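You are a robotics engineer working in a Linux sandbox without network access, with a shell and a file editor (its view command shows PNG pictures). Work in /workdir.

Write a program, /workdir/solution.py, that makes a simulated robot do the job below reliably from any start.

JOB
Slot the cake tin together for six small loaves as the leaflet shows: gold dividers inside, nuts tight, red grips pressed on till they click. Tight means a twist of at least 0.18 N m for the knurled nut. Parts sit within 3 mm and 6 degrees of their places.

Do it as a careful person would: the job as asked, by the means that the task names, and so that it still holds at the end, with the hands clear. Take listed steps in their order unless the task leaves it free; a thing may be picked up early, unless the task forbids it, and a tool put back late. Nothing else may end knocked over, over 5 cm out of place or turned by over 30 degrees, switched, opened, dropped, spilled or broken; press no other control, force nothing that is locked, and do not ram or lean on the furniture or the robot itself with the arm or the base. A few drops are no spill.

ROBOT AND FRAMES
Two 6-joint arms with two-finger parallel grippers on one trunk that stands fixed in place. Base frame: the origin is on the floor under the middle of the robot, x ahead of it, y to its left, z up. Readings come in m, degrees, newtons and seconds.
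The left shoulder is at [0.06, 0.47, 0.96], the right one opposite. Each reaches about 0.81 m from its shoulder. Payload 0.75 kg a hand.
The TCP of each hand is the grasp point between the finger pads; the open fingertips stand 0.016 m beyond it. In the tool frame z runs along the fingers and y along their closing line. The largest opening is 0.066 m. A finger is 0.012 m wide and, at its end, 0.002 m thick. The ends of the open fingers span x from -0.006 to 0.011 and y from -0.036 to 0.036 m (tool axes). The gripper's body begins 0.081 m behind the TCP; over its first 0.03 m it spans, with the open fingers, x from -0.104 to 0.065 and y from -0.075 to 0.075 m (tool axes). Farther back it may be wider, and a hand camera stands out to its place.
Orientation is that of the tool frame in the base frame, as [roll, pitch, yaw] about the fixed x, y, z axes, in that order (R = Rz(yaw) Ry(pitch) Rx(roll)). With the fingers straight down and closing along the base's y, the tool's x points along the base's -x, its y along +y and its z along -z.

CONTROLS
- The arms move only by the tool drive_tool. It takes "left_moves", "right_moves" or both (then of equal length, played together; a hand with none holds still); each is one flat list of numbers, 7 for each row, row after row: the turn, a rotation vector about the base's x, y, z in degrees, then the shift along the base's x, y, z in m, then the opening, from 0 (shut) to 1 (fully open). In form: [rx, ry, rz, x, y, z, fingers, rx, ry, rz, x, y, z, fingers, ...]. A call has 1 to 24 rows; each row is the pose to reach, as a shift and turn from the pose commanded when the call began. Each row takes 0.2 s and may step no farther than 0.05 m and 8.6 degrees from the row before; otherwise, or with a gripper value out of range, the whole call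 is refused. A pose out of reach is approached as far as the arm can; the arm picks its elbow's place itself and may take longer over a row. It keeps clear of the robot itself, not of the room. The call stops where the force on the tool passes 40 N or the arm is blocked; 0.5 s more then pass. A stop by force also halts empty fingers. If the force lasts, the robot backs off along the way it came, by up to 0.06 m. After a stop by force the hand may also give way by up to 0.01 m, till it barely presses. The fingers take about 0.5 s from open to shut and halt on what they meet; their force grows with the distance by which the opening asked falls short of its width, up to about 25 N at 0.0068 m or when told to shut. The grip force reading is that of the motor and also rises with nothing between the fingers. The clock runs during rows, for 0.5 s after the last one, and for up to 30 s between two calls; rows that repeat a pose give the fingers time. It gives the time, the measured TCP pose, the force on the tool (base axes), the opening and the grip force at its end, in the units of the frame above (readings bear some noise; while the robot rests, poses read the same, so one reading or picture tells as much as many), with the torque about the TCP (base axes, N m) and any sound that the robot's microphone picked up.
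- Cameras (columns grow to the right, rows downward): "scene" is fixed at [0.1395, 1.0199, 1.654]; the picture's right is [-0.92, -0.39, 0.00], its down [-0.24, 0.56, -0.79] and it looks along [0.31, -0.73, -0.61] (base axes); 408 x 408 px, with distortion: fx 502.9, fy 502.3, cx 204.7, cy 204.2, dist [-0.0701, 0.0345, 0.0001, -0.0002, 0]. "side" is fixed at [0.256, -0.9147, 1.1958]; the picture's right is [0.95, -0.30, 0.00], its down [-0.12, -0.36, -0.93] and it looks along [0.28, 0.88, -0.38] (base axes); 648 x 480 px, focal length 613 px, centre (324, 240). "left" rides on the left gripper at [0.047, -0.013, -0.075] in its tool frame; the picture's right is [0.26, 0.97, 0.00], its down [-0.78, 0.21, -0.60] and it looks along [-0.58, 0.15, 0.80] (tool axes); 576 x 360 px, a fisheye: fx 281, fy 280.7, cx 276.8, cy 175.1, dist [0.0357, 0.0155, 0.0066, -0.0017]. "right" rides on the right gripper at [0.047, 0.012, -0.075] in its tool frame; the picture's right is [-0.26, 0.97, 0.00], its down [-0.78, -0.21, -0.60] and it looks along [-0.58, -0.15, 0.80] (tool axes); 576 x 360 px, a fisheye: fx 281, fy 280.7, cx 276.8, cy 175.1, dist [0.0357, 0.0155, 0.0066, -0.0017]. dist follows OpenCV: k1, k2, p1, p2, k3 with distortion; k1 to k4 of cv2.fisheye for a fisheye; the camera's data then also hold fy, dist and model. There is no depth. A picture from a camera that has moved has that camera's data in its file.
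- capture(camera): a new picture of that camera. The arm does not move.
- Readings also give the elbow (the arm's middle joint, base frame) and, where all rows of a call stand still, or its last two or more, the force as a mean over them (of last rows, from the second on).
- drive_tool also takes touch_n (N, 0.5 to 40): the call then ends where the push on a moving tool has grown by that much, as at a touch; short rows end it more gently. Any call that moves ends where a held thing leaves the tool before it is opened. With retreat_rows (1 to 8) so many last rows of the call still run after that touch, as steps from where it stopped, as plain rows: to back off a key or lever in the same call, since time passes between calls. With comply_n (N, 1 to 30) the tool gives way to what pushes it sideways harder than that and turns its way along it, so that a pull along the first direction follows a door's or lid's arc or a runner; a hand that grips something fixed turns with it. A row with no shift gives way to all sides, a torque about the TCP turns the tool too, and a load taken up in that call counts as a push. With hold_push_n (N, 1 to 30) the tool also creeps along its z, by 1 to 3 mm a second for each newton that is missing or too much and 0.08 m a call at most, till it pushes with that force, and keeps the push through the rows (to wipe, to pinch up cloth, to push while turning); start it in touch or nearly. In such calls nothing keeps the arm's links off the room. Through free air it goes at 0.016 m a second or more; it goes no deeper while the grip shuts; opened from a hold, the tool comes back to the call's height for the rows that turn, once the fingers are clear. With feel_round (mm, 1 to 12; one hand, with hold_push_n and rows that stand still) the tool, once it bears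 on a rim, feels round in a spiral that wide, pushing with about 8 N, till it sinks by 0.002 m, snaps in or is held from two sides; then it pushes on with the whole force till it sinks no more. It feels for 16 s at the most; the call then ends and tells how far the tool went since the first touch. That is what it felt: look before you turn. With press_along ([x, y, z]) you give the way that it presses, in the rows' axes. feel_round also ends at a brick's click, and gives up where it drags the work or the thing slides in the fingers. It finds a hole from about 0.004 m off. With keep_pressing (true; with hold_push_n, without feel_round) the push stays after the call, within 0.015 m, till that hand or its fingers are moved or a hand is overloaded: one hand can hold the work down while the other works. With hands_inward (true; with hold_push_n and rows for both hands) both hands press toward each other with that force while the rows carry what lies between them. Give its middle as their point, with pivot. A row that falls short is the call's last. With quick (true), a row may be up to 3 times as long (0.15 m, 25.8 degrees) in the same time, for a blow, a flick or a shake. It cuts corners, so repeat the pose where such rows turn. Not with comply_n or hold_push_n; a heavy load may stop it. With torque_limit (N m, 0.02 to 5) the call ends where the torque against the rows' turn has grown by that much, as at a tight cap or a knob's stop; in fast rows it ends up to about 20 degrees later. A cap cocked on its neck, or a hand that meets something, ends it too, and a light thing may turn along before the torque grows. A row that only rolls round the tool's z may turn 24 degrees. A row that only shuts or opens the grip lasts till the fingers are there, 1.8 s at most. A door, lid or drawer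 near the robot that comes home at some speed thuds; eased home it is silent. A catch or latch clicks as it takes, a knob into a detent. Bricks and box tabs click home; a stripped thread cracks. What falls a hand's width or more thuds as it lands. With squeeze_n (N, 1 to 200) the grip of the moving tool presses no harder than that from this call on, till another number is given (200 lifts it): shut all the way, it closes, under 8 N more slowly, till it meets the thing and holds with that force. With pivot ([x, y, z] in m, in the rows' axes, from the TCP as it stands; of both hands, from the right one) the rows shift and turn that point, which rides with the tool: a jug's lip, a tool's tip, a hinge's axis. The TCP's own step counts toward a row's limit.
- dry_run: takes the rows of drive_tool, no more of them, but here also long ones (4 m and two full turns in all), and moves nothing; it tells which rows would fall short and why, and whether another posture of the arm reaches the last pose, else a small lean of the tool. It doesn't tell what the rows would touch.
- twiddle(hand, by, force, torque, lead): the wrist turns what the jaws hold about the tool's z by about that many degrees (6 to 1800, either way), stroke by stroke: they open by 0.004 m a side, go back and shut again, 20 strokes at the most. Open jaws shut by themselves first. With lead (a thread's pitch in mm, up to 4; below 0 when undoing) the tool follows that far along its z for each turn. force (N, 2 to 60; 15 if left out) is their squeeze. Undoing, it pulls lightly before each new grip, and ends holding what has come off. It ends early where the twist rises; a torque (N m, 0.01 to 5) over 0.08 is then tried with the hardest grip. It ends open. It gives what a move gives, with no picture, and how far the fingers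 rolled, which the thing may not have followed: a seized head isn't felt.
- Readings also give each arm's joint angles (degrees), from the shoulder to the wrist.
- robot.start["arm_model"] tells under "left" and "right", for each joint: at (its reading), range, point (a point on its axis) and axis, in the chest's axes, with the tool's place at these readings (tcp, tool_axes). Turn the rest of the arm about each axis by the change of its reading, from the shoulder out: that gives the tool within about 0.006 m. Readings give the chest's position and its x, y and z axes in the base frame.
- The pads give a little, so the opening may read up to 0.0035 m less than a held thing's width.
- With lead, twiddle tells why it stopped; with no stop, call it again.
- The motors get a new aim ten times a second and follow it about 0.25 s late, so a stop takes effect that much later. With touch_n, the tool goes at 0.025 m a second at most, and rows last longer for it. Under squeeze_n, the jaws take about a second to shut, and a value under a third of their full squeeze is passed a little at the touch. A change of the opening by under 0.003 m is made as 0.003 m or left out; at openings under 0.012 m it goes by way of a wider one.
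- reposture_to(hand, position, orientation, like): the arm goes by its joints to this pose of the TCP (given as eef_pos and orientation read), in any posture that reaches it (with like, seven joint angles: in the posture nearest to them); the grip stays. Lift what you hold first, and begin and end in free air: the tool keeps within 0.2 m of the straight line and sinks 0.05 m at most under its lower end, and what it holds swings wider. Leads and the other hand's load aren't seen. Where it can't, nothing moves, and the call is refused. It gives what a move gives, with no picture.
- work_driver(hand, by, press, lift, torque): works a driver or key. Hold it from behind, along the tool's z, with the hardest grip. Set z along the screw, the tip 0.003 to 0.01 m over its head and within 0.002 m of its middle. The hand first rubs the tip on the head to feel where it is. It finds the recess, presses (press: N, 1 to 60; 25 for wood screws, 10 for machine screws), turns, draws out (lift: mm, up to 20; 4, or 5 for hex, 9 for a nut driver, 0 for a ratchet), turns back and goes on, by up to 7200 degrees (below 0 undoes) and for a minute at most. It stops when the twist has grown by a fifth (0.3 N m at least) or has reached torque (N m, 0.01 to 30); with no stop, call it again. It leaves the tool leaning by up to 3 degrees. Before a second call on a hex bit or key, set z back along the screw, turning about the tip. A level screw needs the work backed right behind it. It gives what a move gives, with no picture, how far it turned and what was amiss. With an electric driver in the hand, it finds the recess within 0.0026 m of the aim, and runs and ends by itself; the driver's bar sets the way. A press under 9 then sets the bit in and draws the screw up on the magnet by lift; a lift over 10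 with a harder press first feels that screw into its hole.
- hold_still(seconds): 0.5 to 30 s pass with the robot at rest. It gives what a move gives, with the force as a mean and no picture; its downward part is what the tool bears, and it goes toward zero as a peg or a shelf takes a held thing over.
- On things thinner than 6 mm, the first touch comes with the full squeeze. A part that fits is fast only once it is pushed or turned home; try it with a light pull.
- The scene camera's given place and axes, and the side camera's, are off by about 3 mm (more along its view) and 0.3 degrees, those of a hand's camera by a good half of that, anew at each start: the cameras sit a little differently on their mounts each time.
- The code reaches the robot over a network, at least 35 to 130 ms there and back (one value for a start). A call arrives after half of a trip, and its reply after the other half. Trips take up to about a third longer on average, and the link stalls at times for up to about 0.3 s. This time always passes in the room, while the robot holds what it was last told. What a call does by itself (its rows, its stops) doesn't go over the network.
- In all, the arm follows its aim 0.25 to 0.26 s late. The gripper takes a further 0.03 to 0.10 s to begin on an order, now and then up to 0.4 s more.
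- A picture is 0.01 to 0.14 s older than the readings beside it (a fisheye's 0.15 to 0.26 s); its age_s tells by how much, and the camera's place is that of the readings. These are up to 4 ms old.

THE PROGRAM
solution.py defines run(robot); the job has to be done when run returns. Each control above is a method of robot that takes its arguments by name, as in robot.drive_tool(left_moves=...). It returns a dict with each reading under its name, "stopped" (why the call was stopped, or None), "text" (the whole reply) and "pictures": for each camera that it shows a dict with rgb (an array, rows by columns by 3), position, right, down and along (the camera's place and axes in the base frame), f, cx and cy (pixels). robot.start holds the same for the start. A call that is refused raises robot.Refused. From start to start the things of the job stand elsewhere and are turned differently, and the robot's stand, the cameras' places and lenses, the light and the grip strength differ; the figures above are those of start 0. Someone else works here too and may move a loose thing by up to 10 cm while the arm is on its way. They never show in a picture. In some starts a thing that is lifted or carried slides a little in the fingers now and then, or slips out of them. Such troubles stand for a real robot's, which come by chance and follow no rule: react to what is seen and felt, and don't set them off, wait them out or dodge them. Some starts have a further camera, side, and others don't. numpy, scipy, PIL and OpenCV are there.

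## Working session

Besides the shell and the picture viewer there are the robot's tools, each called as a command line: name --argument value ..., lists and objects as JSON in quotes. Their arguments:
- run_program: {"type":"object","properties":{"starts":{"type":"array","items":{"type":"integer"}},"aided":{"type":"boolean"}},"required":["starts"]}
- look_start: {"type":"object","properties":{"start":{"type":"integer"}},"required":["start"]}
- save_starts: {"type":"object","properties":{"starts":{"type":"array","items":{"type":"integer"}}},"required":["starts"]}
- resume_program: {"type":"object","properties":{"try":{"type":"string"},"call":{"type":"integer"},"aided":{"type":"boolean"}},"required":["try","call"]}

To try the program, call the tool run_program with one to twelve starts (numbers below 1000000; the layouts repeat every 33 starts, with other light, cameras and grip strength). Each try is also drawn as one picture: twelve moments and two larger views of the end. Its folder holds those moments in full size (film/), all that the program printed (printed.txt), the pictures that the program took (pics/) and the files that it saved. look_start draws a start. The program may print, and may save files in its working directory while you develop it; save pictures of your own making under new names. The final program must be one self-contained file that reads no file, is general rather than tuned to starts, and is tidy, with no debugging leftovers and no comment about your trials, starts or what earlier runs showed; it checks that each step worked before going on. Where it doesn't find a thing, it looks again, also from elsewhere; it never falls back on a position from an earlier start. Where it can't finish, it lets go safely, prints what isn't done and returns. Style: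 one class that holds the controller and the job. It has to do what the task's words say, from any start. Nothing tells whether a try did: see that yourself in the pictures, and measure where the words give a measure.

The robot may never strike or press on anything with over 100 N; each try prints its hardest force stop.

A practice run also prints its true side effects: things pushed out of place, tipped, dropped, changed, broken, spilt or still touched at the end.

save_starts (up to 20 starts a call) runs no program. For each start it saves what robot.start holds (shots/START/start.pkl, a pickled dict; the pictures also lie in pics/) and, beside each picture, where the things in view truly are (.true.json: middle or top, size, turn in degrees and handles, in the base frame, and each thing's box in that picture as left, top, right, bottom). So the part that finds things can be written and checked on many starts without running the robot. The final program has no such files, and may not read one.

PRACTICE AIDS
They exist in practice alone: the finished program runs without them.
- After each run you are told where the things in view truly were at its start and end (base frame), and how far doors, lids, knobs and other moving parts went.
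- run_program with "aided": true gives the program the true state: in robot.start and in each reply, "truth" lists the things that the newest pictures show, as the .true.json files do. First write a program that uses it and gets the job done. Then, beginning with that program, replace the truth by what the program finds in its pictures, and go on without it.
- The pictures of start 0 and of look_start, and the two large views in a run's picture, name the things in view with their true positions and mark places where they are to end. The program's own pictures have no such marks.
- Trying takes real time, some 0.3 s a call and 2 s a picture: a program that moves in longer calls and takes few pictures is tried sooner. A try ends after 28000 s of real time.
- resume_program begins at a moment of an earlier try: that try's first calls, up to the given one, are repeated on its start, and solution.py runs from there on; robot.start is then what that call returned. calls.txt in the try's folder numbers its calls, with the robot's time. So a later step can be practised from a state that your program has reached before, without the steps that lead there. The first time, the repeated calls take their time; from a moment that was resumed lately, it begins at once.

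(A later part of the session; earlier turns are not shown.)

```bash
cd /workdir && cat p4_a_core.py
```

```text
# ----------------------------------------------------------------- the job

CLEAR_HEIGHT, CARRY_HEIGHT = 0.89, 0.935
WALL_OPENING = 0.022
PAD = np.array([PAD_X, 0, 11 * MM])


def planar(shift_mm, turn_deg):
    return spread((shift_mm, shift_mm, 0), (0, 0, turn_deg))


class TinFitter:
    """Keeps track of the arms and the parts by sight, and puts the tin together."""

    def __init__(self, robot):
        self.robot = robot
        self.nodes, self.doubt = [], np.zeros((0, 0))
        self.left, self.right = self.arms = [self.make_arm(side) for side in ("left", "right")]
        self.cameras = [self.enrol(make_node(camera_pose(shot), name=name), spread((3, 3, 5), 0.3))
                        for name, shot in robot.start["pictures"].items() if name not in ("left", "right")]
        self.plate = self.enrol(make_node(np.eye(4), None, PLATE, "floor plate"), planar(0, 0))
        self.small = self.make_stand("small stand", SMALL_STAND, LONG_WALL, SMALL_ROWS)
        self.large = self.make_stand("large stand", LARGE_STAND, CROSS_WALL, LARGE_ROWS)
        self.bodies, self.loose, self.backdrop = [], [], np.zeros((0, 3))
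        self.corners = [Record(place=np.array([i * STUD_AT[0], j * STUD_AT[1], 0]), nut=None, tight=False)
                        for i, j in ((1, 1), (-1, 1), (-1, -1), (1, -1))]

    def make_arm(self, side):
        start = self.robot.start
        arm = arm_geometry(start, side)
        arm.read = pose(start[side + "_eef_pos"], rpy_axes(start[side + "_orientation"]))
        arm.joints, arm.gap = backward(arm, arm.read), start[side + "_finger_gap"]
        arm.aim, arm.slack, arm.bias = arm.joints - lag_model(arm, arm.joints)[0], np.zeros(6), np.zeros(6)
        arm.opening, arm.held = OPEN, None
        arm.hand = self.enrol(make_node(arm.read), ARM_DOUBT)
        arm.pad = self.enrol(make_node(pose(PAD), arm.hand), spread(0, 0))
        shot = start["pictures"][side]
        arm.given = inverse(arm.read) @ camera_pose(shot)
        arm.mount = find_mount(shot, arm.gap, arm.given)
        return arm

    def make_stand(self, name, shape, wall_shape, rows):
        stand = self.enrol(make_node(np.eye(4), None, shape, name), planar(0, 0))
        stand.walls = [self.enrol(make_node(flat(0, y, BOARD_THICK), stand, wall_shape, "wall"),
                                  spread((1, 0.3, 0.2), (0.5, 0, 0.1))) for y in rows]
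        return stand

    def other(self, arm):
        return self.right if arm is self.left else self.left

    # ---- what is believed, and how surely

    def enrol(self, node, deviations):
        """Gives a node its rows in the joint covariance of all that is estimated."""
        node.rows, node.link = len(self.doubt) + np.arange(len(deviations)), np.eye(6)
        self.doubt = block_diag(self.doubt, np.diag(deviations ** 2))
        self.nodes.append(node)
        return node

    def loosen(self, node, deviations, anew=False):
        if anew:
            self.doubt[node.rows] = self.doubt[:, node.rows] = 0
        self.doubt[node.rows, node.rows] += deviations ** 2

    def weigh(self, views, bodies, draws=2500):
        """Fits the belief to some views, without changing it yet."""
        involved = bodies + [view.node for view in views]
        nodes = [node for node in self.nodes if any(hangs_on(other, node) for other in involved)]
        links = np.zeros((len(nodes), 6, len(self.doubt)))
        for link, node in zip(links, nodes):
            link[:, node.rows] = node.link
        links = np.vstack(links)
        sizes, ways = np.linalg.eigh(links @ self.doubt @ links.T)
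        sizes, ways = np.sqrt(sizes[sizes > 1e-10]), ways[:, sizes > 1e-10]
        before = [node.local for node in nodes]
        result = fit(views, bodies, nodes, ways * sizes, without(self.bodies + self.loose, *bodies), draws)
        for node, local in zip(nodes, before):
            node.local = local
        result.gain, result.bodies, result.views = self.doubt @ links.T @ (ways / sizes), bodies, views
        return result

    def believe(self, result):
        change = result.gain @ result.state
        self.doubt -= result.gain @ (np.eye(len(result.state)) - np.linalg.inv(result.information)) @ result.gain.T
        for node in without(self.nodes, self.left.hand, self.right.hand):
            node.local = node.local @ nudge(change[node.rows])
        for arm in self.arms:
            arm.errors = arm.errors + change[arm.hand.rows]
            arm.hand.local = true_pose(arm, arm.joints, arm.errors)

    @staticmethod
    def evidence(result, node):
        """How many edge points of a node's bodies a fit could see, and which share of them it found."""
        own = np.array([hangs_on(body, node) for body in result.bodies], bool)
        count = result.count[own].sum()
        return count, result.count[own] @ result.share[own] / (count + 1e-6)

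    def place_hand(self, arm, read):
        """Takes a new reading. What the last look told beyond the arm's fixed errors fades on the way."""
        distance, angle = apart(read, arm.read)
        kept, rows = np.exp(-distance / 0.15 - angle / 0.7), arm.hand.rows[-6:]
        self.doubt[rows] *= kept
        self.doubt[:, rows] *= kept
        self.doubt[rows, rows] += (1 - kept ** 2) * DRIFT ** 2
        arm.errors[-6:] *= kept
        arm.read, arm.joints = read, backward(arm, read)
        arm.hand.local = true_pose(arm, arm.joints, arm.errors)

    def obstacles(self, *unwanted):
        """Points on all that is known to stand on the table."""
        bodies = without(self.bodies + self.loose, *unwanted, *(arm.held for arm in self.arms))
        return np.vstack([apply(world(body), body.shape.points) for body in bodies] + [self.backdrop])

    # ---- looking

    def arm_boxes(self, *arms):
        return [solid for arm in arms for solid in arm_solids(arm, arm.joints, arm.gap, arm.hand.local)]

    def hand_view(self, arm):
        shot = self.robot.capture(camera=arm.side)["pictures"][arm.side]
        self.place_hand(arm, camera_pose(shot) @ inverse(arm.given))
        back = inverse(arm.hand.local)
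        arm.hand.link = np.column_stack([step_of(back @ true_pose(arm, arm.joints, arm.errors + change)) / 1e-5
                                         for change in 1e-5 * np.eye(len(arm.errors))])
        return make_view(shot, make_node(arm.mount, arm.hand), finger_mask(shot, arm.mount, arm.gap),
                         self.arm_boxes(self.other(arm)))

    def views(self, *arms, fixed=False):
        """New pictures from these hands, and from the fixed cameras if asked."""
        time.sleep(0.25)
        views = [self.hand_view(arm) for arm in arms]
        for camera in self.cameras if fixed else []:
            shot = self.robot.capture(camera=camera.name)["pictures"][camera.name]
            views.append(make_view(shot, camera, None, self.arm_boxes(*self.arms)))
        return views

    def look(self, *arms):
        """Takes pictures and corrects the belief by all that shows where it is expected."""
        views = self.views(*arms)
        for node in (self.plate, self.small, self.large):
            self.loosen(node, planar(0.4, 0.1))
        first = result = self.weigh(views, self.bodies)
        kept = [body for body, count, share in zip(self.bodies, result.count, result.share) if count < 8 or share > 0.25]
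        if kept and len(kept) < len(self.bodies):
            result = self.weigh(views, kept)
        if kept and result.total > 0.4 and result.count.sum() > 15:
            self.believe(result)
        return first

    # ---- moving

    def note(self, reply):
        for arm in self.arms:
            self.place_hand(arm, pose(reply[arm.side + "_eef_pos"], rpy_axes(reply[arm.side + "_orientation"])))
            arm.gap = reply[arm.side + "_finger_gap"]
        return reply

    def send(self, aims, contact=False, **options):
        """Sends rows that take the arms' commanded joints through the aims, given for each side."""
        arms = [arm for arm in self.arms if arm.side in aims]
        for arm in arms:
            start, rows = forward(arm, arm.aim)[0], []
            for aim in aims[arm.side]:
                rows += self.row(arm, start, aim)
                arm.slack = np.clip(arm.slack + (aim - arm.aim) / lag_model(arm, aim)[1], -1, 1)
                arm.aim = aim
            options[arm.side + "_moves"] = rows
        reply = self.note(self.robot.drive_tool(**options))
        if reply["stopped"]:
            self.take_weight(arms)
        elif not contact:
            for arm in arms:
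                self.learn_lag(arm)
        return reply

    def take_weight(self, arms):
        """A stop sets the command to the measured pose, under which an arm would sag. This gives it its lead again."""
        for _ in range(3):
            moves = {}
            for arm in arms:
                arm.slack = np.zeros(6)
                arm.aim = self.aim_for(arm, arm.joints, arm.slack)
                moves[arm.side + "_moves"] = self.row(arm, arm.read, arm.aim)
            if not self.note(self.robot.drive_tool(**moves))["stopped"]:
                return
        raise RuntimeError("a hand is stuck")

    @staticmethod
    def row(arm, start, aim):
        tool = forward(arm, aim)[0]
        return [float(value) for value in
                (*turn_of(tool @ inverse(start)) / DEG, *(tool[:3, 3] - start[:3, 3]), arm.opening / OPEN)]

    @staticmethod
    def aim_for(arm, joints, slack):
        """The command at which an arm comes to rest at these joint angles, having come from the side of its slack."""
        sag, play = lag_model(arm, joints)
        return joints - sag + slack * play + arm.bias

    def learn_lag(self, arm):
        miss = self.aim_for(arm, arm.joints, arm.slack) - arm.aim
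        arm.bias = arm.bias - miss * np.where(np.abs(miss) > 0.5 * DEG, 0.85, 0.6)

    def drive(self, paths, contact=False, **options):
        """Takes arms along paths of joint readings, leading them by their sag and play."""
        arms = [arm for arm in self.arms if arm.side in paths]
        count = max(len(path) for path in paths.values())
        aims, rows = {}, {arm.side: [] for arm in arms}
        for arm in arms:
            path, slack, aims[arm.side] = np.array([arm.joints, *paths[arm.side]]), arm.slack, [arm.aim]
            path = np.array([np.interp(np.linspace(0, len(path) - 1, count + 1), np.arange(len(path)), joint)
                             for joint in path.T]).T
            for last, joints in zip(path, path[1:]):
                slack = np.clip(slack + (joints - last) / (0.15 * DEG), -1, 1)
                aims[arm.side].append(self.aim_for(arm, joints, slack))
        for k in range(count):
            steps = [apart(*(forward(arm, aim)[0] for aim in aims[arm.side][k:k + 2])) for arm in arms]
            parts = int(np.max(np.divide(steps, (0.046, 8 * DEG)))) + 1
            for side, path in aims.items():
                rows[side] += list(np.linspace(path[k], path[k + 1], parts + 1)[1:])
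        for first in range(0, len(rows[arms[0].side]), 24):
            reply = self.send({side: path[first:first + 24] for side, path in rows.items()}, contact, **options)
            if reply["stopped"]:
                if not contact or "left the tool" in reply["stopped"] and any(arm.held for arm in arms):
                    raise RuntimeError(f"a move was stopped: {reply['stopped']}")
                break
        return reply

    @staticmethod
    def route(arm, poses, step=0.038):
        """Joint readings along straight lines through the poses."""
        path = []
        for start, goal in zip([arm.hand.local, *poses], poses):
            count = int(np.max(np.divide(apart(start, goal), (step, step * 180 * DEG)))) + 1
            path += [joints_for(arm, between(start, goal, (k + 1) / count)) for k in range(count)]
        return path

    @staticmethod
    def air_route(arm, goal, height=CLEAR_HEIGHT):
        """Joint readings of a way that rises to a clear height, swings over by the joints and comes down."""
        start, goal = arm.hand.local, within_reach(arm, goal)
        distance, angle = apart(start, pose((*goal[:2, 3], start[2, 3]), goal))
        if distance < 0.015 and angle < 10 * DEG:
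            return TinFitter.route(arm, [goal])
        up, over = (within_reach(arm, shifted(end, max(0, height - end[2, 3]) * Z)) for end in (start, goal))
        first, last = joints_for(arm, up), joints_for(arm, over)
        count = int(max(distance / 0.03, np.abs(last - first).max() / (6 * DEG))) + 1
        poses = [up] if up[2, 3] > start[2, 3] else []
        for share in np.linspace(0, 1, count + 1)[1:]:
            tool = true_pose(arm, first + share * (last - first), arm.errors)
            poses.append(within_reach(arm, shifted(tool, (up[2, 3] + share * (over - up)[2, 3] - tool[2, 3]) * Z)))
        return TinFitter.route(arm, poses + [goal] if over[2, 3] > goal[2, 3] else poses, 0.042)

    def fly(self, goals, height=CLEAR_HEIGHT):
        """Takes hands through the air to their goals, given as (arm, pose). Empty ones make way first where needed."""
        paths = {arm.side: self.air_route(arm, goal, height) for arm, goal in goals}
        tools = []
        for arm in self.arms:
            path = [arm.joints, *paths.get(arm.side, [])]
            tools.append([true_pose(arm, path[round(k)], arm.errors) for k in np.linspace(0, len(path) - 1, 16)])
        if hands_gap(*tools)[1:].min() < min(0.015, hands_gap(*tools)[0]):
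            self.park(*(arm for arm in self.arms if arm.held is None and (len(goals) > 1 or arm.side not in paths)))
            paths = {arm.side: self.air_route(arm, goal, height) for arm, goal in goals}
        self.drive(paths)

    def go(self, goals, tolerance=None, step=0.038, rounds=6):
        """Moves hands straight to their goals, given as (arm, pose), and corrects them till within the tolerance."""
        for _ in range(rounds if tolerance else 1):
            self.drive({arm.side: self.route(arm, [goal], step) for arm, goal in goals})
            goals = [(arm, goal) for arm, goal in goals if tolerance and
                     np.any(np.array(apart(arm.hand.local, goal)) > (tolerance, 7 * tolerance))]
            if not goals:
                break

    def rise(self, height, *arms, step=0.038):
        self.go([(arm, within_reach(arm, shifted(arm.hand.local, height * Z))) for arm in arms], step=step)

    def lower(self, arm, goal, stage=12 * MM):
        """Lowers a hand in short stages, so that what it meets gets a light push only. Returns the height left."""
        while True:
            above = arm.hand.local[2, 3] - goal[2, 3]
            drop = min(stage, above + 1.5 * MM)
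            self.drive({arm.side: self.route(arm, [shifted(goal, (above - drop) * Z)], 5 * MM)}, contact=True)
            left = arm.hand.local[2, 3] - goal[2, 3]
            if left < MM or above - left < 0.3 * drop:
                return left
            if above - left > drop - 3 * MM:
                self.learn_lag(arm)

    def fingers(self, opening, *arms, squeeze=200):
        for arm, own in zip(arms, np.broadcast_to(opening, len(arms))):
            arm.opening = own
        return self.send({arm.side: [arm.aim] * 2 for arm in arms}, True, squeeze_n=squeeze)

    def close_on(self, goals, width, squeeze=200):
        """Brings open hands down to their goals and shuts them. True if each has met a thing of that width."""
        arms = [arm for arm, _ in goals]
        self.go([(arm, within_reach(arm, shifted(goal, 0.024 * Z))) for arm, goal in goals], 1.5 * MM)
        if any(self.lower(arm, goal) > 3.5 * MM for arm, goal in goals):
            return False
        self.go(goals, 1.2 * MM, rounds=2)
        self.fingers(0, *arms, squeeze=squeeze)
        return all(max(0.4 * size, size - 4.5 * MM) < arm.gap < size + 2.5 * MM
                   for arm, size in zip(arms, np.broadcast_to(width, len(arms))))

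    def let_go(self, opening, *arms, height=0.045):
        """Opens hands where they are and lifts them clear."""
        self.fingers(opening, *arms)
        for arm in arms:
            arm.held = None
        self.rise(height, *arms, step=0.02)

    def hold(self, arm, part, frame):
        """Notes that a hand holds a part, which has this pose in the tool's frame."""
        arm.held, arm.pad.local = part, pose(PAD)
        part.parent, part.local = arm.pad, inverse(arm.pad.local) @ frame
        self.loosen(arm.pad, spread((1, 0.25, 1), (0.3, 1, 0.3)), anew=True)

    def park_pose(self, arm):
        return pose(arm.shoulder + (0.24, 0, 0.08), hand_axes(0))

    def park(self, *arms):
        paths = {arm.side: self.air_route(arm, self.park_pose(arm), 0.95) for arm in arms
                 if apart(arm.hand.local, self.park_pose(arm))[0] > 0.03}
        if paths:
            self.drive(paths)

    def viewpoint(self, arm, target, distance, heading=None, steep=70, avoid=None):
        """An easy pose from which a hand's camera sees the target, clear of the other hand's poses in `avoid`."""
        heading = bearing(arm, target) if heading is None else heading
        choices = []
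        for swing, down, farther in product(range(-45, 46, 15), range(30, 76, 10), (1, 1.25, 1.5)):
            axes = hand_axes(heading + swing * DEG, (70 - down) * DEG)
            eye = target - distance * farther * hand_axes(heading + swing * DEG, (90 - down) * DEG)[:, 2]
            tool = pose(eye - axes @ arm.mount[:3, 3], axes)
            if tool[2, 3] > CLEAR_HEIGHT:
                choices.append((max(effort(arm, tool), 0.6) ** 2 + abs(swing) / 60 + abs(down - steep) / 40 + farther, tool))
        points = self.obstacles()
        for _, tool in sorted(choices, key=lambda choice: choice[0]):
            tool = within_reach(arm, tool)
            if min(room(tool, OPEN, points, TABLE)) > 0.03 and (avoid is None or hands_gap(tool, avoid).min() > 0.025):
                return tool
        raise RuntimeError("no place to look from")
```

```bash
cd /workdir && cat p4_b_survey.py p4_c_loose.py
```

```text
    # ---- finding things

    def locate(self, node, views, low, high, yaws):
        """Searches a part of the table for the plate or a stand, with the walls that it carries."""
        group = [node] + [wall for wall in self.small.walls + self.large.walls if hangs_on(wall, node)]
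        known = [body for body in self.bodies if not hangs_on(body, node)]
        fixed = [view for view in views if view.node.parent is None]
        guesses = []
        for some in [fixed] * bool(fixed) + [[view] for view in views if view.node.parent is not None]:
            for frame, merit in sweep(some, node, group, low, high, yaws, solids_of(known), count=2):
                taken = any(apart(frame, body.local)[0] < 0.18 for body in known if body.parent is None)
                if merit > 3 and not taken and all(apart(frame, other)[0] > 8 * MM for other in guesses):
                    guesses.append(frame)
        before, best = node.local, None
        self.loosen(node, planar(12, 3), anew=True)
        for node.local in guesses:
            result = self.weigh(views, group + known, 6000)
            count, share = self.evidence(result, node)
            result.frame, result.worth = node.local, result.merit - 0.3 * result.count.sum()
            if count > 30 and share > 0.42 and (best is None or result.worth > best.worth):
                best = result
        node.local = before if best is None else best.frame
        if best is not None:
            self.bodies = known + group + [body for body in without(self.bodies, *known, *group)]
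            self.believe(best)
        return best is not None

    def survey(self):
        """Finds the stands and the plate, which way the pegs run and which walls are gold."""
        regions = [(self.small, (0.35, 0.05), (0.72, 0.52), np.arange(-114, -65, 3) * DEG),
                   (self.large, (0.35, -0.55), (0.72, -0.1), np.arange(-24, 25, 3) * DEG),
                   (self.plate, (0.3, -0.25), (0.72, 0.25), np.arange(-45, 45, 3) * DEG)]
        kept = []
        for left, right, lean in (((0.34, 0.3), (0.37, -0.1), -6), ((0.33, 0.1), (0.37, -0.36), -3),
                                  ((0.3, 0.45), (0.3, -0.02), -14), ((0.42, 0.3), (0.42, -0.25), 0)):
            self.fly([(arm, pose((*place, 1.04), hand_axes(0, lean * DEG)))
                      for arm, place in zip(self.arms, (left, right))], 1.0)
            views = self.views(*self.arms, fixed=True)
            if self.bodies:
                result = self.weigh(views, self.bodies, 6000)
                if result.total > 0.4:
                    self.believe(result)
            for _ in range(2):
                regions = [region for region in regions if not self.locate(region[0], views, *region[1:])]
            if not regions:
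                for view in views:
                    view.by_hand, view.node = view.node.parent is not None, make_node(world(view.node))
                kept += views
                if len(kept) > len(views) and self.tell_pegs([view for view in kept if view.by_hand]):
                    break
        else:
            raise RuntimeError("can't make out the " + (regions[0][0].name if regions else "pegs"))
        for stand, golden in ((self.small, 1), (self.large, 2)):
            order = np.argsort(-goldness(kept, stand.walls, solids_of(self.bodies)))
            for rank, index in enumerate(order):
                stand.walls[index].gold = rank < golden
            stand.home = stand.local
        self.front = apply(self.small.local, box_corners(*self.small.shape.boxes[0]))[:, 0].min()
        # The leaflet leans behind the stands, and the hands keep out of there.
        x, y = self.front + 0.365, (self.small.local + self.large.local)[1, 3] / 2
        self.backdrop = np.array([(x + 0.3 * z, y + side, TABLE + z)
                                  for side in np.linspace(-0.18, 0.18, 19) for z in np.linspace(0, 0.33, 17)])

    def tell_pegs(self, views):
        """Turns the plate's frame so that its x runs along the pegs' rows. False if the pictures don't tell."""
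        solids = solids_of(without(self.bodies, self.plate))
        frames = [self.plate.local @ flat(0, 0, 0, angle) for angle in (0, 90 * DEG)]
        found = [peg_darkness(views, frame, solids) for frame in frames]
        dark = [np.mean(values) if values else 0.08 for values in found]
        if not any(found) or abs(dark[0] - dark[1]) < 0.12:
            return False
        self.plate.local = frames[np.argmax(dark)]
        self.loosen(self.plate, planar(1.5, 0.4), anew=True)
        return True

    def confirm(self, node, *arms):
        """Looks at the plate or a stand, and searches for it if it isn't where it was. True if it was there."""
        result = self.look(*arms)
        count, share = self.evidence(result, node)
        if count > 15 and share > 0.4:
            return True
        place, yaw = node.local[:3, 3], yaw_of(node.local)
        for attempt in range(3):
            if attempt:
                heading = bearing(arms[0], place) + (attempt - 1) * 0.5
                self.fly([(arms[0], self.viewpoint(arms[0], place, 0.3, heading))], CARRY_HEIGHT)
            if self.locate(node, self.views(*arms, fixed=True), place - 0.13, place + 0.13,
                           yaw + np.arange(-42, 43, 3) * DEG):
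                return False
        raise RuntimeError(f"can't find the {node.name}")

    def board_edge(self, place):
        """How far a place lies outside the small stand's board, and the heading that leads out over the nearest edge."""
        distance, out = off_board(self.small.local, self.small.shape, place)
        return distance, yaw_of(self.small.local) + np.arctan2(out[1], out[0])

    def supports(self, place, size):
        """The floors on which a thing of this size may lie at a place, and the edge on which it may lean, if any."""
        outside, heading = self.board_edge(place)
        on_plate = np.abs(apply(inverse(self.plate.local), place)[:2]).max() < PLATE_HALF
        floors = [TABLE + BOARD_THICK] * int(outside < 7 * MM) + [TABLE + PLATE_THICK * on_plate] * int(outside > 5 * MM)
        return floors, heading if -5 * MM < outside < size + 10 * MM else None

    def note_loose(self, view, low=SEARCH_LOW, high=SEARCH_HIGH):
        """Brings the list of loose nuts and grips up to date with a view."""
        others = [body for body in self.bodies if body.parent is not None]
        solids = solids_of(others) + [(self.plate.local, np.array([[(-0.11, -0.11, 0), (0.11, 0.11, 0.1)]]))] * any(
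            body.parent is self.plate for body in others)
        eye, found = world(view.node)[:3, 3], []
        for name, shape, spot, fit_part, least in (("nut", NUT, spot_nuts, fit_nut, 0.5),
                                                   ("grip", GRIP, spot_grips, fit_grip, 0.3)):
            for guess in spot(view, solids, low, high):
                result = fit_part([view], guess, *self.supports(guess[:3, 3], shape.points[:, 0].max()), others)
                part = make_node(result.frame, None, shape, name)
                part.flat, part.range = result.flat, length(result.frame[:3, 3] - eye)
                shows = np.isfinite(seen_colours([view], apply(part.local, shape.points), [])).mean()
                fresh = all(apart(part.local, other.local)[0] > 0.015 for other in found)
                if result.merit > least and shows > 0.85 and fresh:
                    found.append(part)
        for old in self.loose:
            place = world(old)[:3, 3]
            around = place + np.c_[circle(0.02, 6), np.zeros(6)]
            in_sight = (not np.isnan(seen_colours([view], around, solids)).any() and length(place - eye) < 0.3
                        and np.all((low < around[:, :2]) & (around[:, :2] < high)))
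            same = [part for part in found if part.name == old.name and length(part.local[:3, 3] - place) < 0.02]
            if same and same[0].range > 1.5 * old.range and apart(same[0].local, world(old))[0] < 6 * MM:
                found = without(found, same[0])
            elif same or in_sight:
                self.loose = without(self.loose, old)
        for part in found:
            if self.board_edge(part.local[:3, 3])[0] < 0:
                hang(part, self.small)
        self.loose += found
        return found

    def parts(self, name):
        return [part for part in self.loose if part.name == name]

    def search_loose(self, wanted, most=None):
        """Looks over the table around the small stand till `wanted` is satisfied with what lies there."""
        arm = self.left
        arm.opening = OPEN
        for x, y in ((0.11, -0.1), (-0.08, -0.1), (0.19, -0.14), (0, -0.2), (-0.2, -0.05), (0.07, 0.04), (-0.08, 0.05),
                     (0.2, -0.02), (-0.2, -0.18), (0.3, -0.12), (0, -0.08))[:most]:
            self.fly([(arm, self.viewpoint(arm, apply(self.small.local, (x, y, 0)), 0.26))], CARRY_HEIGHT)
            self.note_loose(self.look(arm).views[0])
            if wanted():
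                return True
        return False

    # ---- nuts and grips that lie loose

    def holds_at(self, arm, point, depth, opening, headings, leans, *unwanted):
        """The ways of pinching a point for which the hand has reach and room, each with its cost."""
        points, holds = self.obstacles(*unwanted), []
        points = points[length(points - point) < 0.28]
        for heading, lean in product(headings, leans):
            tool = pinch(point, hand_axes(heading, lean * DEG), depth)
            strain = effort(arm, tool)
            if strain <= 1:
                fingers, body = room(tool, opening, points, TABLE + BOARD_THICK)
                if fingers > 1.5 * MM and body > 5 * MM:
                    swing = abs(wrap(heading - bearing(arm, point)))
                    cost = strain ** 2 + abs(lean) / 60 + swing / 4 + 3 * MM / fingers + 6 * MM / body
                    holds.append(Record(tool=tool, heading=heading, lean=lean, opening=opening, cost=cost))
        return holds

    def part_holds(self, part, leans, by_ends=True):
        """The ways in which the left hand can take a loose nut or grip."""
        frame = world(part)
        place = frame[:3, 3]
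        if part.name == "nut":
            width, depth = 2 * NUT_RADIUS, 4 * MM
            headings = np.arange(12) * 30 * DEG if part.flat else self.board_edge(place)[1] + np.array([0, np.pi])
        else:
            width, depth = 2 * GRIP_HALF[0 if by_ends else 1], 5 * MM
            headings = yaw_of(frame) + np.array([0, np.pi]) + by_ends * np.pi / 2
        holds = self.holds_at(self.left, place, depth, width + 0.014, headings, leans, part)
        for hold in holds:
            hold.width, hold.depth = width, depth
        return holds

    def look_again(self, part):
        """Looks at a loose part from where the left hand is. Returns it as now seen, or None if it has gone."""
        place = world(part)[:3, 3]
        view = self.look(self.left).views[0]
        self.loose = without(self.loose, part)
        same = [seen for seen in self.note_loose(view, place[:2] - 0.045, place[:2] + 0.045)
                if seen.name == part.name and length(world(seen)[:3, 3] - place) < 0.02]
        return same[0] if same else None

    def take(self, part, choose):
        """Takes a loose part with the hold that `choose` picks for it. Returns that hold, or None."""
        arm, hold = self.left, choose(part)
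        for _ in range(3):
            if hold is None:
                return None
            arm.opening, planned = OPEN, hold
            self.fly([(arm, shifted(hold.tool, 0.06 * Z))])
            part = self.look_again(part)
            hold = part and choose(part)
            if hold and np.all(np.array(apart(hold.tool, planned.tool)) < (0.012, 20 * DEG)):
                break
        else:
            return None
        arm.opening = hold.opening
        if not self.close_on([(arm, hold.tool)], hold.width):
            self.let_go(hold.opening, arm, height=0.06)
            self.look_again(part)
            return None
        frame = inverse(arm.hand.local) @ world(part)
        self.hold(arm, part, shifted(frame, -frame[1, 3] * Y))
        part.shape = TAKEN_NUT if part.name == "nut" else part.shape
        self.rise(0.03, arm, step=0.015)
        return hold

    def free_spots(self, part):
        """Places on the small stand's board with the most room around them, and near the left arm."""
        others = [body for body in without(self.bodies + self.loose, part, self.small) if body is not self.left.held]
        points = np.vstack([apply(world(body), body.shape.points) for body in others])[:, :2]
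        spots = apply(self.small.local, [(x, y, BOARD_THICK) for x in np.linspace(-0.105, 0.105, 8)
                                         for y in np.linspace(-0.13, -0.03, 5)])
        merit = [min(length(points - spot[:2]).min(), 0.055) - 0.15 * max(length(spot - self.left.shoulder), 0.5)
                 for spot in spots]
        return spots[np.argsort(merit)[::-1][:6]]

    def move_part(self, part):
        """Moves a loose part to a free spot on the board; a grip is also rolled towards standing on its slot."""
        leans = range(0, 49, 8) if part.name == "nut" else range(-36, 49, 6)

        def choose(seen):
            holds = self.part_holds(seen, leans)
            if not holds:
                return None
            height = 0.011 if seen.name == "grip" else NUT_HALF
            puts = [put for spot in self.free_spots(seen) for put in self.holds_at(
                self.left, spot + height * Z, holds[0].depth, holds[0].opening,
                bearing(self.left, spot) + np.arange(-90, 91, 45) * DEG, leans, seen)]
            pairs = [(hold.cost + put.cost + roll_cost(seen, put.tool @ inverse(hold.tool) @ world(seen)), hold, put)
                     for hold in holds for put in puts]
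            if not pairs:
                return None
            _, hold, hold.put = min(pairs, key=lambda pair: pair[0])
            return hold

        hold = self.take(part, choose)
        if hold is not None:
            self.set_down(self.left, hold.put.tool, hold.opening)
        return hold is not None

    def set_down(self, arm, tool, opening):
        """Sets the held nut or grip on the board, with the hand near this pose, and sees how it has come to lie."""
        part = arm.held
        low = apply(tool @ inverse(arm.hand.local) @ world(part), part.shape.points)[:, 2].min()
        tool = shifted(tool, (TABLE + BOARD_THICK + MM - low) * Z)
        self.fly([(arm, shifted(tool, 0.024 * Z))])
        self.lower(arm, tool)
        hang(part, self.small)
        self.let_go(opening, arm, height=0.06)
        self.fingers(OPEN, arm)
        self.look_again(part)

    def fetch(self, name, choose):
        """Takes a nut or a grip in a way that `choose` accepts, after finding or moving one where that is needed."""
        for attempt in range(12):
            if not self.parts(name) and not self.search_loose(lambda: self.parts(name)):
                raise RuntimeError(f"can't find another {name}")
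            parts = sorted(self.parts(name), key=lambda part: roll_cost(part, world(part)))
            ready = [(hold.cost, part) for part, hold in zip(parts, map(choose, parts)) if hold]
            if not ready:
                self.move_part(parts[attempt // 3 % len(parts)])
            elif hold := self.take(min(ready, key=lambda pair: pair[0])[1], choose):
                return hold
        raise RuntimeError(f"can't get hold of a {name}")

    def install(self, part):
        """Notes that a loose part has become a part of the tin."""
        hang(part, self.plate)
        self.loose = without(self.loose, part)
        self.bodies.append(part)
```

```bash
cd /workdir && cat p4_d_tin.py p4_e_walls.py
```

```text
    # ---- turning the tin

    def corner_tracks(self, arm, frames):
        """The ways in which a hand can follow a stud or a nut through these poses of the plate, and how far."""
        others, tracks = self.obstacles(*(body for body in self.bodies if hangs_on(body, self.plate))), []
        floor = TABLE + WALL_HIGH * any(wall.parent is self.plate for wall in self.small.walls)
        for corner in self.corners:
            points = [apply(frame, corner.place + (NUT_SEAT + MM) * Z) for frame in frames]
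            # On a nut the hand turns with the tin but keeps a little clockwise of it, which can only tighten.
            turns = [wrap(yaw_of(frame) - yaw_of(frames[0])) for frame in frames]
            headings = [bearing(arm, points[0]) + angle - min(0.5 * abs(angle), 4 * DEG) if corner.nut else bearing(arm, point)
                        for angle, point in zip(turns, points)]
            for lean, swing in product(range(0, 51, 10), range(-100, 61, 20) if corner.nut else (-25, 0, 25)):
                tools = [pinch(point, hand_axes(heading + swing * DEG, lean * DEG), 4.5 * MM)
                         for point, heading in zip(points, headings)]
                strains = []
                for tool in tools:
                    if effort(arm, tool) > 1 or min(room(tool, 0.04, others, floor)) < 5 * MM:
                        break
                    strains.append(effort(arm, tool))
                if len(strains) > 1:
                    cost = max(strains) ** 2 + lean / 50 + abs(swing) / 100 + bool(corner.nut)
                    width = 2 * (NUT_RADIUS if corner.nut else STUD_RADIUS)
                    tracks.append(Record(tools=np.array(tools), count=len(strains), cost=cost, width=width,
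                                         opening=width + 0.018))
        return tracks

    def plan_turn(self, frames):
        """A track for each hand, such that the two take the tin as far as they can through these poses."""
        plans = []
        for left, right in product(*(self.corner_tracks(arm, frames) for arm in self.arms)):
            clear = (hands_gap(left.tools, right.tools) > 0.015) & (left.tools[:, 1, 3] > right.tools[:, 1, 3] - 0.03)
            count = min(left.count, right.count, [*clear, False].index(False))
            if count > 1:
                plans.append((count, -left.cost - right.cost, (left, right)))
        if not plans:
            raise RuntimeError("can't get both hands on the tin")
        count, _, pair = max(plans, key=lambda plan: plan[:2])
        for track in pair:
            track.tools = track.tools[:count]
        return pair

    def turn_tin(self, goal):
        """Slides the tin to a pose with both hands, each pinching a stud or a nut."""
        for _ in range(7):
            distance, angle = apart(self.plate.local, goal)
            if distance < 8 * MM and angle < 5 * DEG:
                return
            start = self.plate.local
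            shares = np.linspace(0, 1, int(max(distance / 0.012, angle / (6 * DEG))) + 3)
            frames = [pose(between(start, goal, min(1, 2 * share))[:3, 3], between(start, goal, share)) for share in shares]
            holds = list(zip(self.arms, self.plan_turn(frames)))
            if not self.pinch_corners(holds):
                continue
            before = self.hand_line()
            self.drive({arm.side: self.route(arm, [self.plate.local @ inverse(start) @ tool for tool in track.tools[1:]], 0.016)
                        for arm, track in holds}, contact=True)
            self.plate.local = self.hand_line() @ inverse(before) @ self.plate.local
            self.let_go([track.opening for _, track in holds], *self.arms, height=0.06)
            self.loosen(self.plate, planar(3, 1.5))
            for stand in (self.small, self.large):
                self.loosen(stand, planar(1.5, 0.5))
            self.confirm(self.plate, *self.arms)
        raise RuntimeError("the tin doesn't follow the hands")

    def pinch_corners(self, holds):
        """Shuts hands on studs or nuts, given as (arm, track). False if the tin has moved or they miss."""
        start, arms = self.plate.local, [arm for arm, _ in holds]
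        for arm, track in holds:
            arm.opening = track.opening
        self.fly([(arm, shifted(track.tools[0], 0.055 * Z)) for arm, track in holds])
        if not self.confirm(self.plate, *arms) or apart(self.plate.local, start)[0] > 8 * MM:
            return False
        goals = [(arm, self.plate.local @ inverse(start) @ track.tools[0]) for arm, track in holds]
        if self.close_on(goals, [track.width for _, track in holds], 12):
            return True
        self.let_go([track.opening for _, track in holds], *arms, height=0.06)
        self.loosen(self.plate, planar(3, 1.5))
        self.confirm(self.plate, *arms)
        return False

    def hand_line(self):
        """The level frame between the two hands' pads."""
        a, b = (apply(arm.hand.local, PAD) for arm in self.arms)
        return flat(*(a + b)[:2] / 2, 0, np.arctan2(*(a - b)[1::-1]))

    def tin_places(self):
        """Places beside the small stand at which the tin can turn, from the nearest to the farthest."""
        side = apply(self.small.local, (self.small.shape.boxes[0, 1, 0], 0, 0))[1]
        return [(max(self.front + back, 0.385), side - SWEEP, TABLE) for back in (0.01, 0.035, 0.06)]

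    def present(self, tasks, strain):
        """Turns the tin, where needed, till the left hand can do one of the tasks, and returns that one."""
        for attempt in range(4):
            ready = [task for task in tasks if strain(self.plate.local, task) <= 1]
            if ready:
                return ready[0]
            choices = []
            for place, angle in product(self.tin_places(), range(-170, 171, 10)):
                frame = flat(*place, yaw_of(self.plate.local) + angle * DEG)
                strains = np.array([strain(frame, task) for task in tasks])
                gain = np.interp(strains, (0.5, 0.85, 1, 3), (1, 0.8, 0.1, 0)).sum()
                choices.append((gain - abs(angle) / 250 - apart(frame, self.plate.local)[0], frame))
            self.turn_tin(max(choices, key=lambda choice: choice[0])[1])
        raise RuntimeError("can't turn the tin to where the hand reaches")

    def work_pose(self):
        """A pose for the tin in which each arm works along one set of walls."""
        choices = []
        for place, yaw in product(self.tin_places(), range(-60, -34, 5)):
            frame = flat(*place, yaw * DEG)
            cost = sum(self.wall_hold(arm, wall, [frame @ seat]).cost for arm, wall, seat in (
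                (self.left, self.small.walls[0], wall_seat(LONG_ROWS[0], False)),
                (self.left, self.small.walls[0], wall_seat(LONG_ROWS[-1], False)),
                (self.right, self.large.walls[0], wall_seat(CROSS_ROWS[0], True)),
                (self.right, self.large.walls[0], wall_seat(CROSS_ROWS[-1], True))))
            choices.append((cost + abs(yaw + 45) / 100 + 6 * max(0, self.front + 0.04 - place[0]), frame))
        return facing(min(choices, key=lambda choice: choice[0])[1], yaw_of(self.plate.local))

    def make_room(self, work):
        """Clears the table where the tin is going to turn, and where the small stand may have to slide."""
        self.search_loose(lambda: len(self.parts("nut")) >= 4 and len(self.parts("grip")) >= 2, 4)
        centres = np.linspace(self.plate.local[:2, 3], work[:2, 3], 5)
        slide = self.stand_slide(work)

        def in_the_way(part):
            points = apply(world(part), part.shape.points[::4])
            ahead = min(self.board_edge(point - share * slide)[0] for point in points for share in (0, 0.5, 1))
            return (part.parent is None or not part.flat) and (
                length(centres - points[:, None, :2]).min() < SWEEP + 0.01 or (slide.any() and ahead < 8 * MM))

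        for _ in range(10):
            blocking = [part for part in self.loose if in_the_way(part)]
            if not blocking:
                break
            self.move_part(blocking[0])
        self.park(self.left)
        short = SWEEP + 3 * MM - off_board(self.large.local, self.large.shape, work[:3, 3])[0]
        if short > 4 * MM:
            self.slide_stand(self.right, self.large, self.large.walls[1], -min(short, 0.04) * self.large.local[:3, 1])

    # ---- walls

    def wall_hold(self, arm, wall, frames, surroundings=()):
        """The best hold, in its own frame, of a wall that is to be at these poses, with these points around it."""
        crossing = wall.shape is CROSS_WALL
        choices = []
        for offset, lean, heading in product((-60, -45, -30, -18, 18, 30, 45) if crossing else (-60, -45, -15, 0, 15, 45),
                                             range(0, 41, 8), (0, np.pi)):
            hold = flat(0, 0, 0, heading) @ pinch((offset * MM, 0, WALL_HIGH - 8 * MM), hand_axes(0, lean * DEG), 9 * MM)
            tools = [frame @ hold for frame in frames]
            strain = max(effort(arm, tool) for tool in tools + [shifted(tools[-1], 0.075 * Z), shifted(tools[0], 0.02 * Z)])
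            swing = max(abs(wrap(yaw_of(frame) + heading - bearing(arm, frame[:3, 3]))) for frame in frames)
            cost = strain ** 2 + 10 * max(0, strain - 1) + (offset / 50) ** 2 + lean / 80 + swing / 5
            choices.append(Record(tool=hold, strain=strain, cost=cost, tools=tools))
        for choice in sorted(choices, key=lambda choice: choice.cost):
            if all(min(room(tool, WALL_OPENING, points, TABLE)) > 6 * MM for tool, points in zip(choice.tools, surroundings)):
                return choice
        raise RuntimeError("no room to hold a wall")

    def pinch_wall(self, arm, wall, goal, around_goal):
        """Shuts a hand on a wall's top edge, in a way that also suits the pose to which the wall is to go."""
        for _ in range(4):
            seen = world(wall)
            hold = self.wall_hold(arm, wall, [seen, goal], [self.obstacles(wall), around_goal]).tool
            arm.opening = WALL_OPENING
            self.fly([(arm, shifted(seen @ hold, 0.05 * Z))])
            if self.confirm(wall.parent, arm) and apart(world(wall), seen)[0] < 0.015:
                if self.close_on([(arm, world(wall) @ hold)], 2 * MM):
                    return
                self.let_go(WALL_OPENING, arm, height=0.06)
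                self.loosen(wall.parent, planar(3, 1))
        raise RuntimeError("can't get hold of a wall")

    def slide_stand(self, arm, stand, wall, shift):
        """Slides a stand over the table by one of its walls."""
        self.pinch_wall(arm, wall, shifted(world(wall), shift), self.backdrop)
        before, give = arm.hand.local, 3 * MM * unit(shift)
        self.go([(arm, shifted(before, shift + give))], 3 * MM, 8 * MM, rounds=3)
        stand.local = shifted(stand.local, (arm.hand.local - before)[:3, 3] * (1, 1, 0) - give)
        self.loosen(stand, planar(4, 2))
        self.let_go(WALL_OPENING, arm, height=0.06)
        self.confirm(stand, arm)

    def stand_slide(self, tin):
        """How far the small stand has to come nearer for the left hand to take its farthest wall."""
        wall = self.small.walls[-1]
        seat = facing(tin @ wall_seat(self.far_first(LONG_ROWS, False, tin)[0], False), yaw_of(world(wall)))
        for distance in (0, *np.arange(0.02, 0.11, 0.01)):
            shift = -distance * self.small.local[:3, 1]
            if self.wall_hold(self.left, wall, [shifted(world(wall), shift), seat]).strain < 0.97:
                break
        return shift

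    @staticmethod
    def far_first(rows, crossing, tin):
        return sorted(rows, key=lambda row: -(tin @ wall_seat(row, crossing))[0, 3])

    def lift_wall(self, arm, wall, seat):
        self.pinch_wall(arm, wall, self.plate.local @ seat, self.obstacles(wall))
        frame = inverse(arm.hand.local) @ world(wall)
        # The pads have squared the wall up between them.
        grasped = apply(inverse(frame), PAD) * (1, 0, 1)
        square = turn(np.cross(frame[:3, 1], np.sign(frame[1, 1]) * Y)) @ frame[:3, :3]
        self.hold(arm, wall, pose(PAD - square @ grasped, square))
        self.loosen(wall, spread(0, 0), anew=True)
        self.rise(0.03, arm, step=8 * MM)
        self.rise(0.06, arm, step=0.02)

    def see_held(self, arm, *watchers):
        """Looks how a held part sits in the fingers, allowing for more slip till it is found."""
        views = self.views(arm, *watchers)
        self.loosen(self.plate, planar(0.7, 0.2))
        for slip in (1, 3, 9):
            self.loosen(arm.pad, slip * spread((0.7, 0, 0.7), (0, 0.7, 0)))
            result = self.weigh(views, self.bodies + [arm.held] * (arm.held.name != "wall"), 1500 * slip)
            count, share = self.evidence(result, arm.pad)
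            if count > 8 and share > (0.5 if watchers else 0.35) and self.evidence(result, self.plate)[1] > 0.4:
                self.believe(result)
                return
        raise RuntimeError(f"can't see the {arm.held.name} in the hand")

    def tool_for(self, arm, seat):
        """The tool pose that brings the held part to a place on the plate."""
        return self.plate.local @ seat @ inverse(world(arm.held)) @ arm.hand.local

    def bring_over(self, arm, tool, target, height, heading=None):
        """Carries the held part to a height above a tool pose, while the other hand watches the target."""
        watcher = self.other(arm)
        watcher.opening = OPEN
        poses = [shifted(tool, rise * Z) for rise in (0, 0.06, 0.12)]
        self.fly([(watcher, self.viewpoint(watcher, target, 0.27, heading, 45, poses))], CARRY_HEIGHT)
        self.fly([(arm, shifted(tool, height * Z))], CARRY_HEIGHT)

    def lower_wall(self, arm, wall, seat):
        """Lowers the held wall into its seat, setting it straight before each narrow place. Returns the height left."""
        goal = self.plate.local @ seat
        heading = yaw_of(facing(goal @ flat(0, 0, 0, np.pi / 2), bearing(self.other(arm), goal[:3, 3])))
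        self.bring_over(arm, self.tool_for(arm, seat), goal[:3, 3] + 0.06 * Z, 0.098, heading)
        gates = [0.084, 0.074, 0.039] if wall.shape is CROSS_WALL else [0.084, 0.02]
        for _ in range(len(gates) + 2):
            self.see_held(arm, self.other(arm))
            tool = self.tool_for(arm, seat)
            height = gates.pop(0)
            self.go([(arm, within_reach(arm, shifted(tool, height * Z)))], 0.9 * MM, 0.012, rounds=4)
            if gates and gates[0] > 0.07:
                continue
            end = gates[0] + 4 * MM if gates else 0
            left = self.lower(arm, shifted(tool, end * Z))
            if left > 4 * MM:
                gates.insert(0, left + end + 6 * MM)
            elif not gates:
                break
        return (arm.hand.local - tool)[2, 3]

    def seat_error(self, wall, seat, *arms):
        """Looks at a wall in the tin. Returns the largest distance of its corners from their places."""
        self.look(*arms)
        return length(apply(wall.local, wall.shape.points) - apply(seat, wall.shape.points)).max()

    def place_wall(self, arm, wall, row):
        seat = wall_seat(row, wall.shape is CROSS_WALL)
        seat = inverse(self.plate.local) @ facing(self.plate.local @ seat, yaw_of(world(wall)))
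        for _ in range(4):
            self.lift_wall(arm, wall, seat)
            left = self.lower_wall(arm, wall, seat)
            hang(wall, self.plate)
            if left < 4 * MM:
                wall.local = shifted(seat, (wall.local - seat)[:3, 3] @ seat[:3, 0] * seat[:3, 0])
            self.loosen(wall, spread((1.5, 0.6, 2 + left / MM / 2), (1, 0.7, 0.3)), anew=True)
            self.let_go(0.016, arm, height=0.06)
            if self.seat_error(wall, seat, *self.arms) < 2.4 * MM:
                return
        raise RuntimeError("a wall doesn't go into its place")
```

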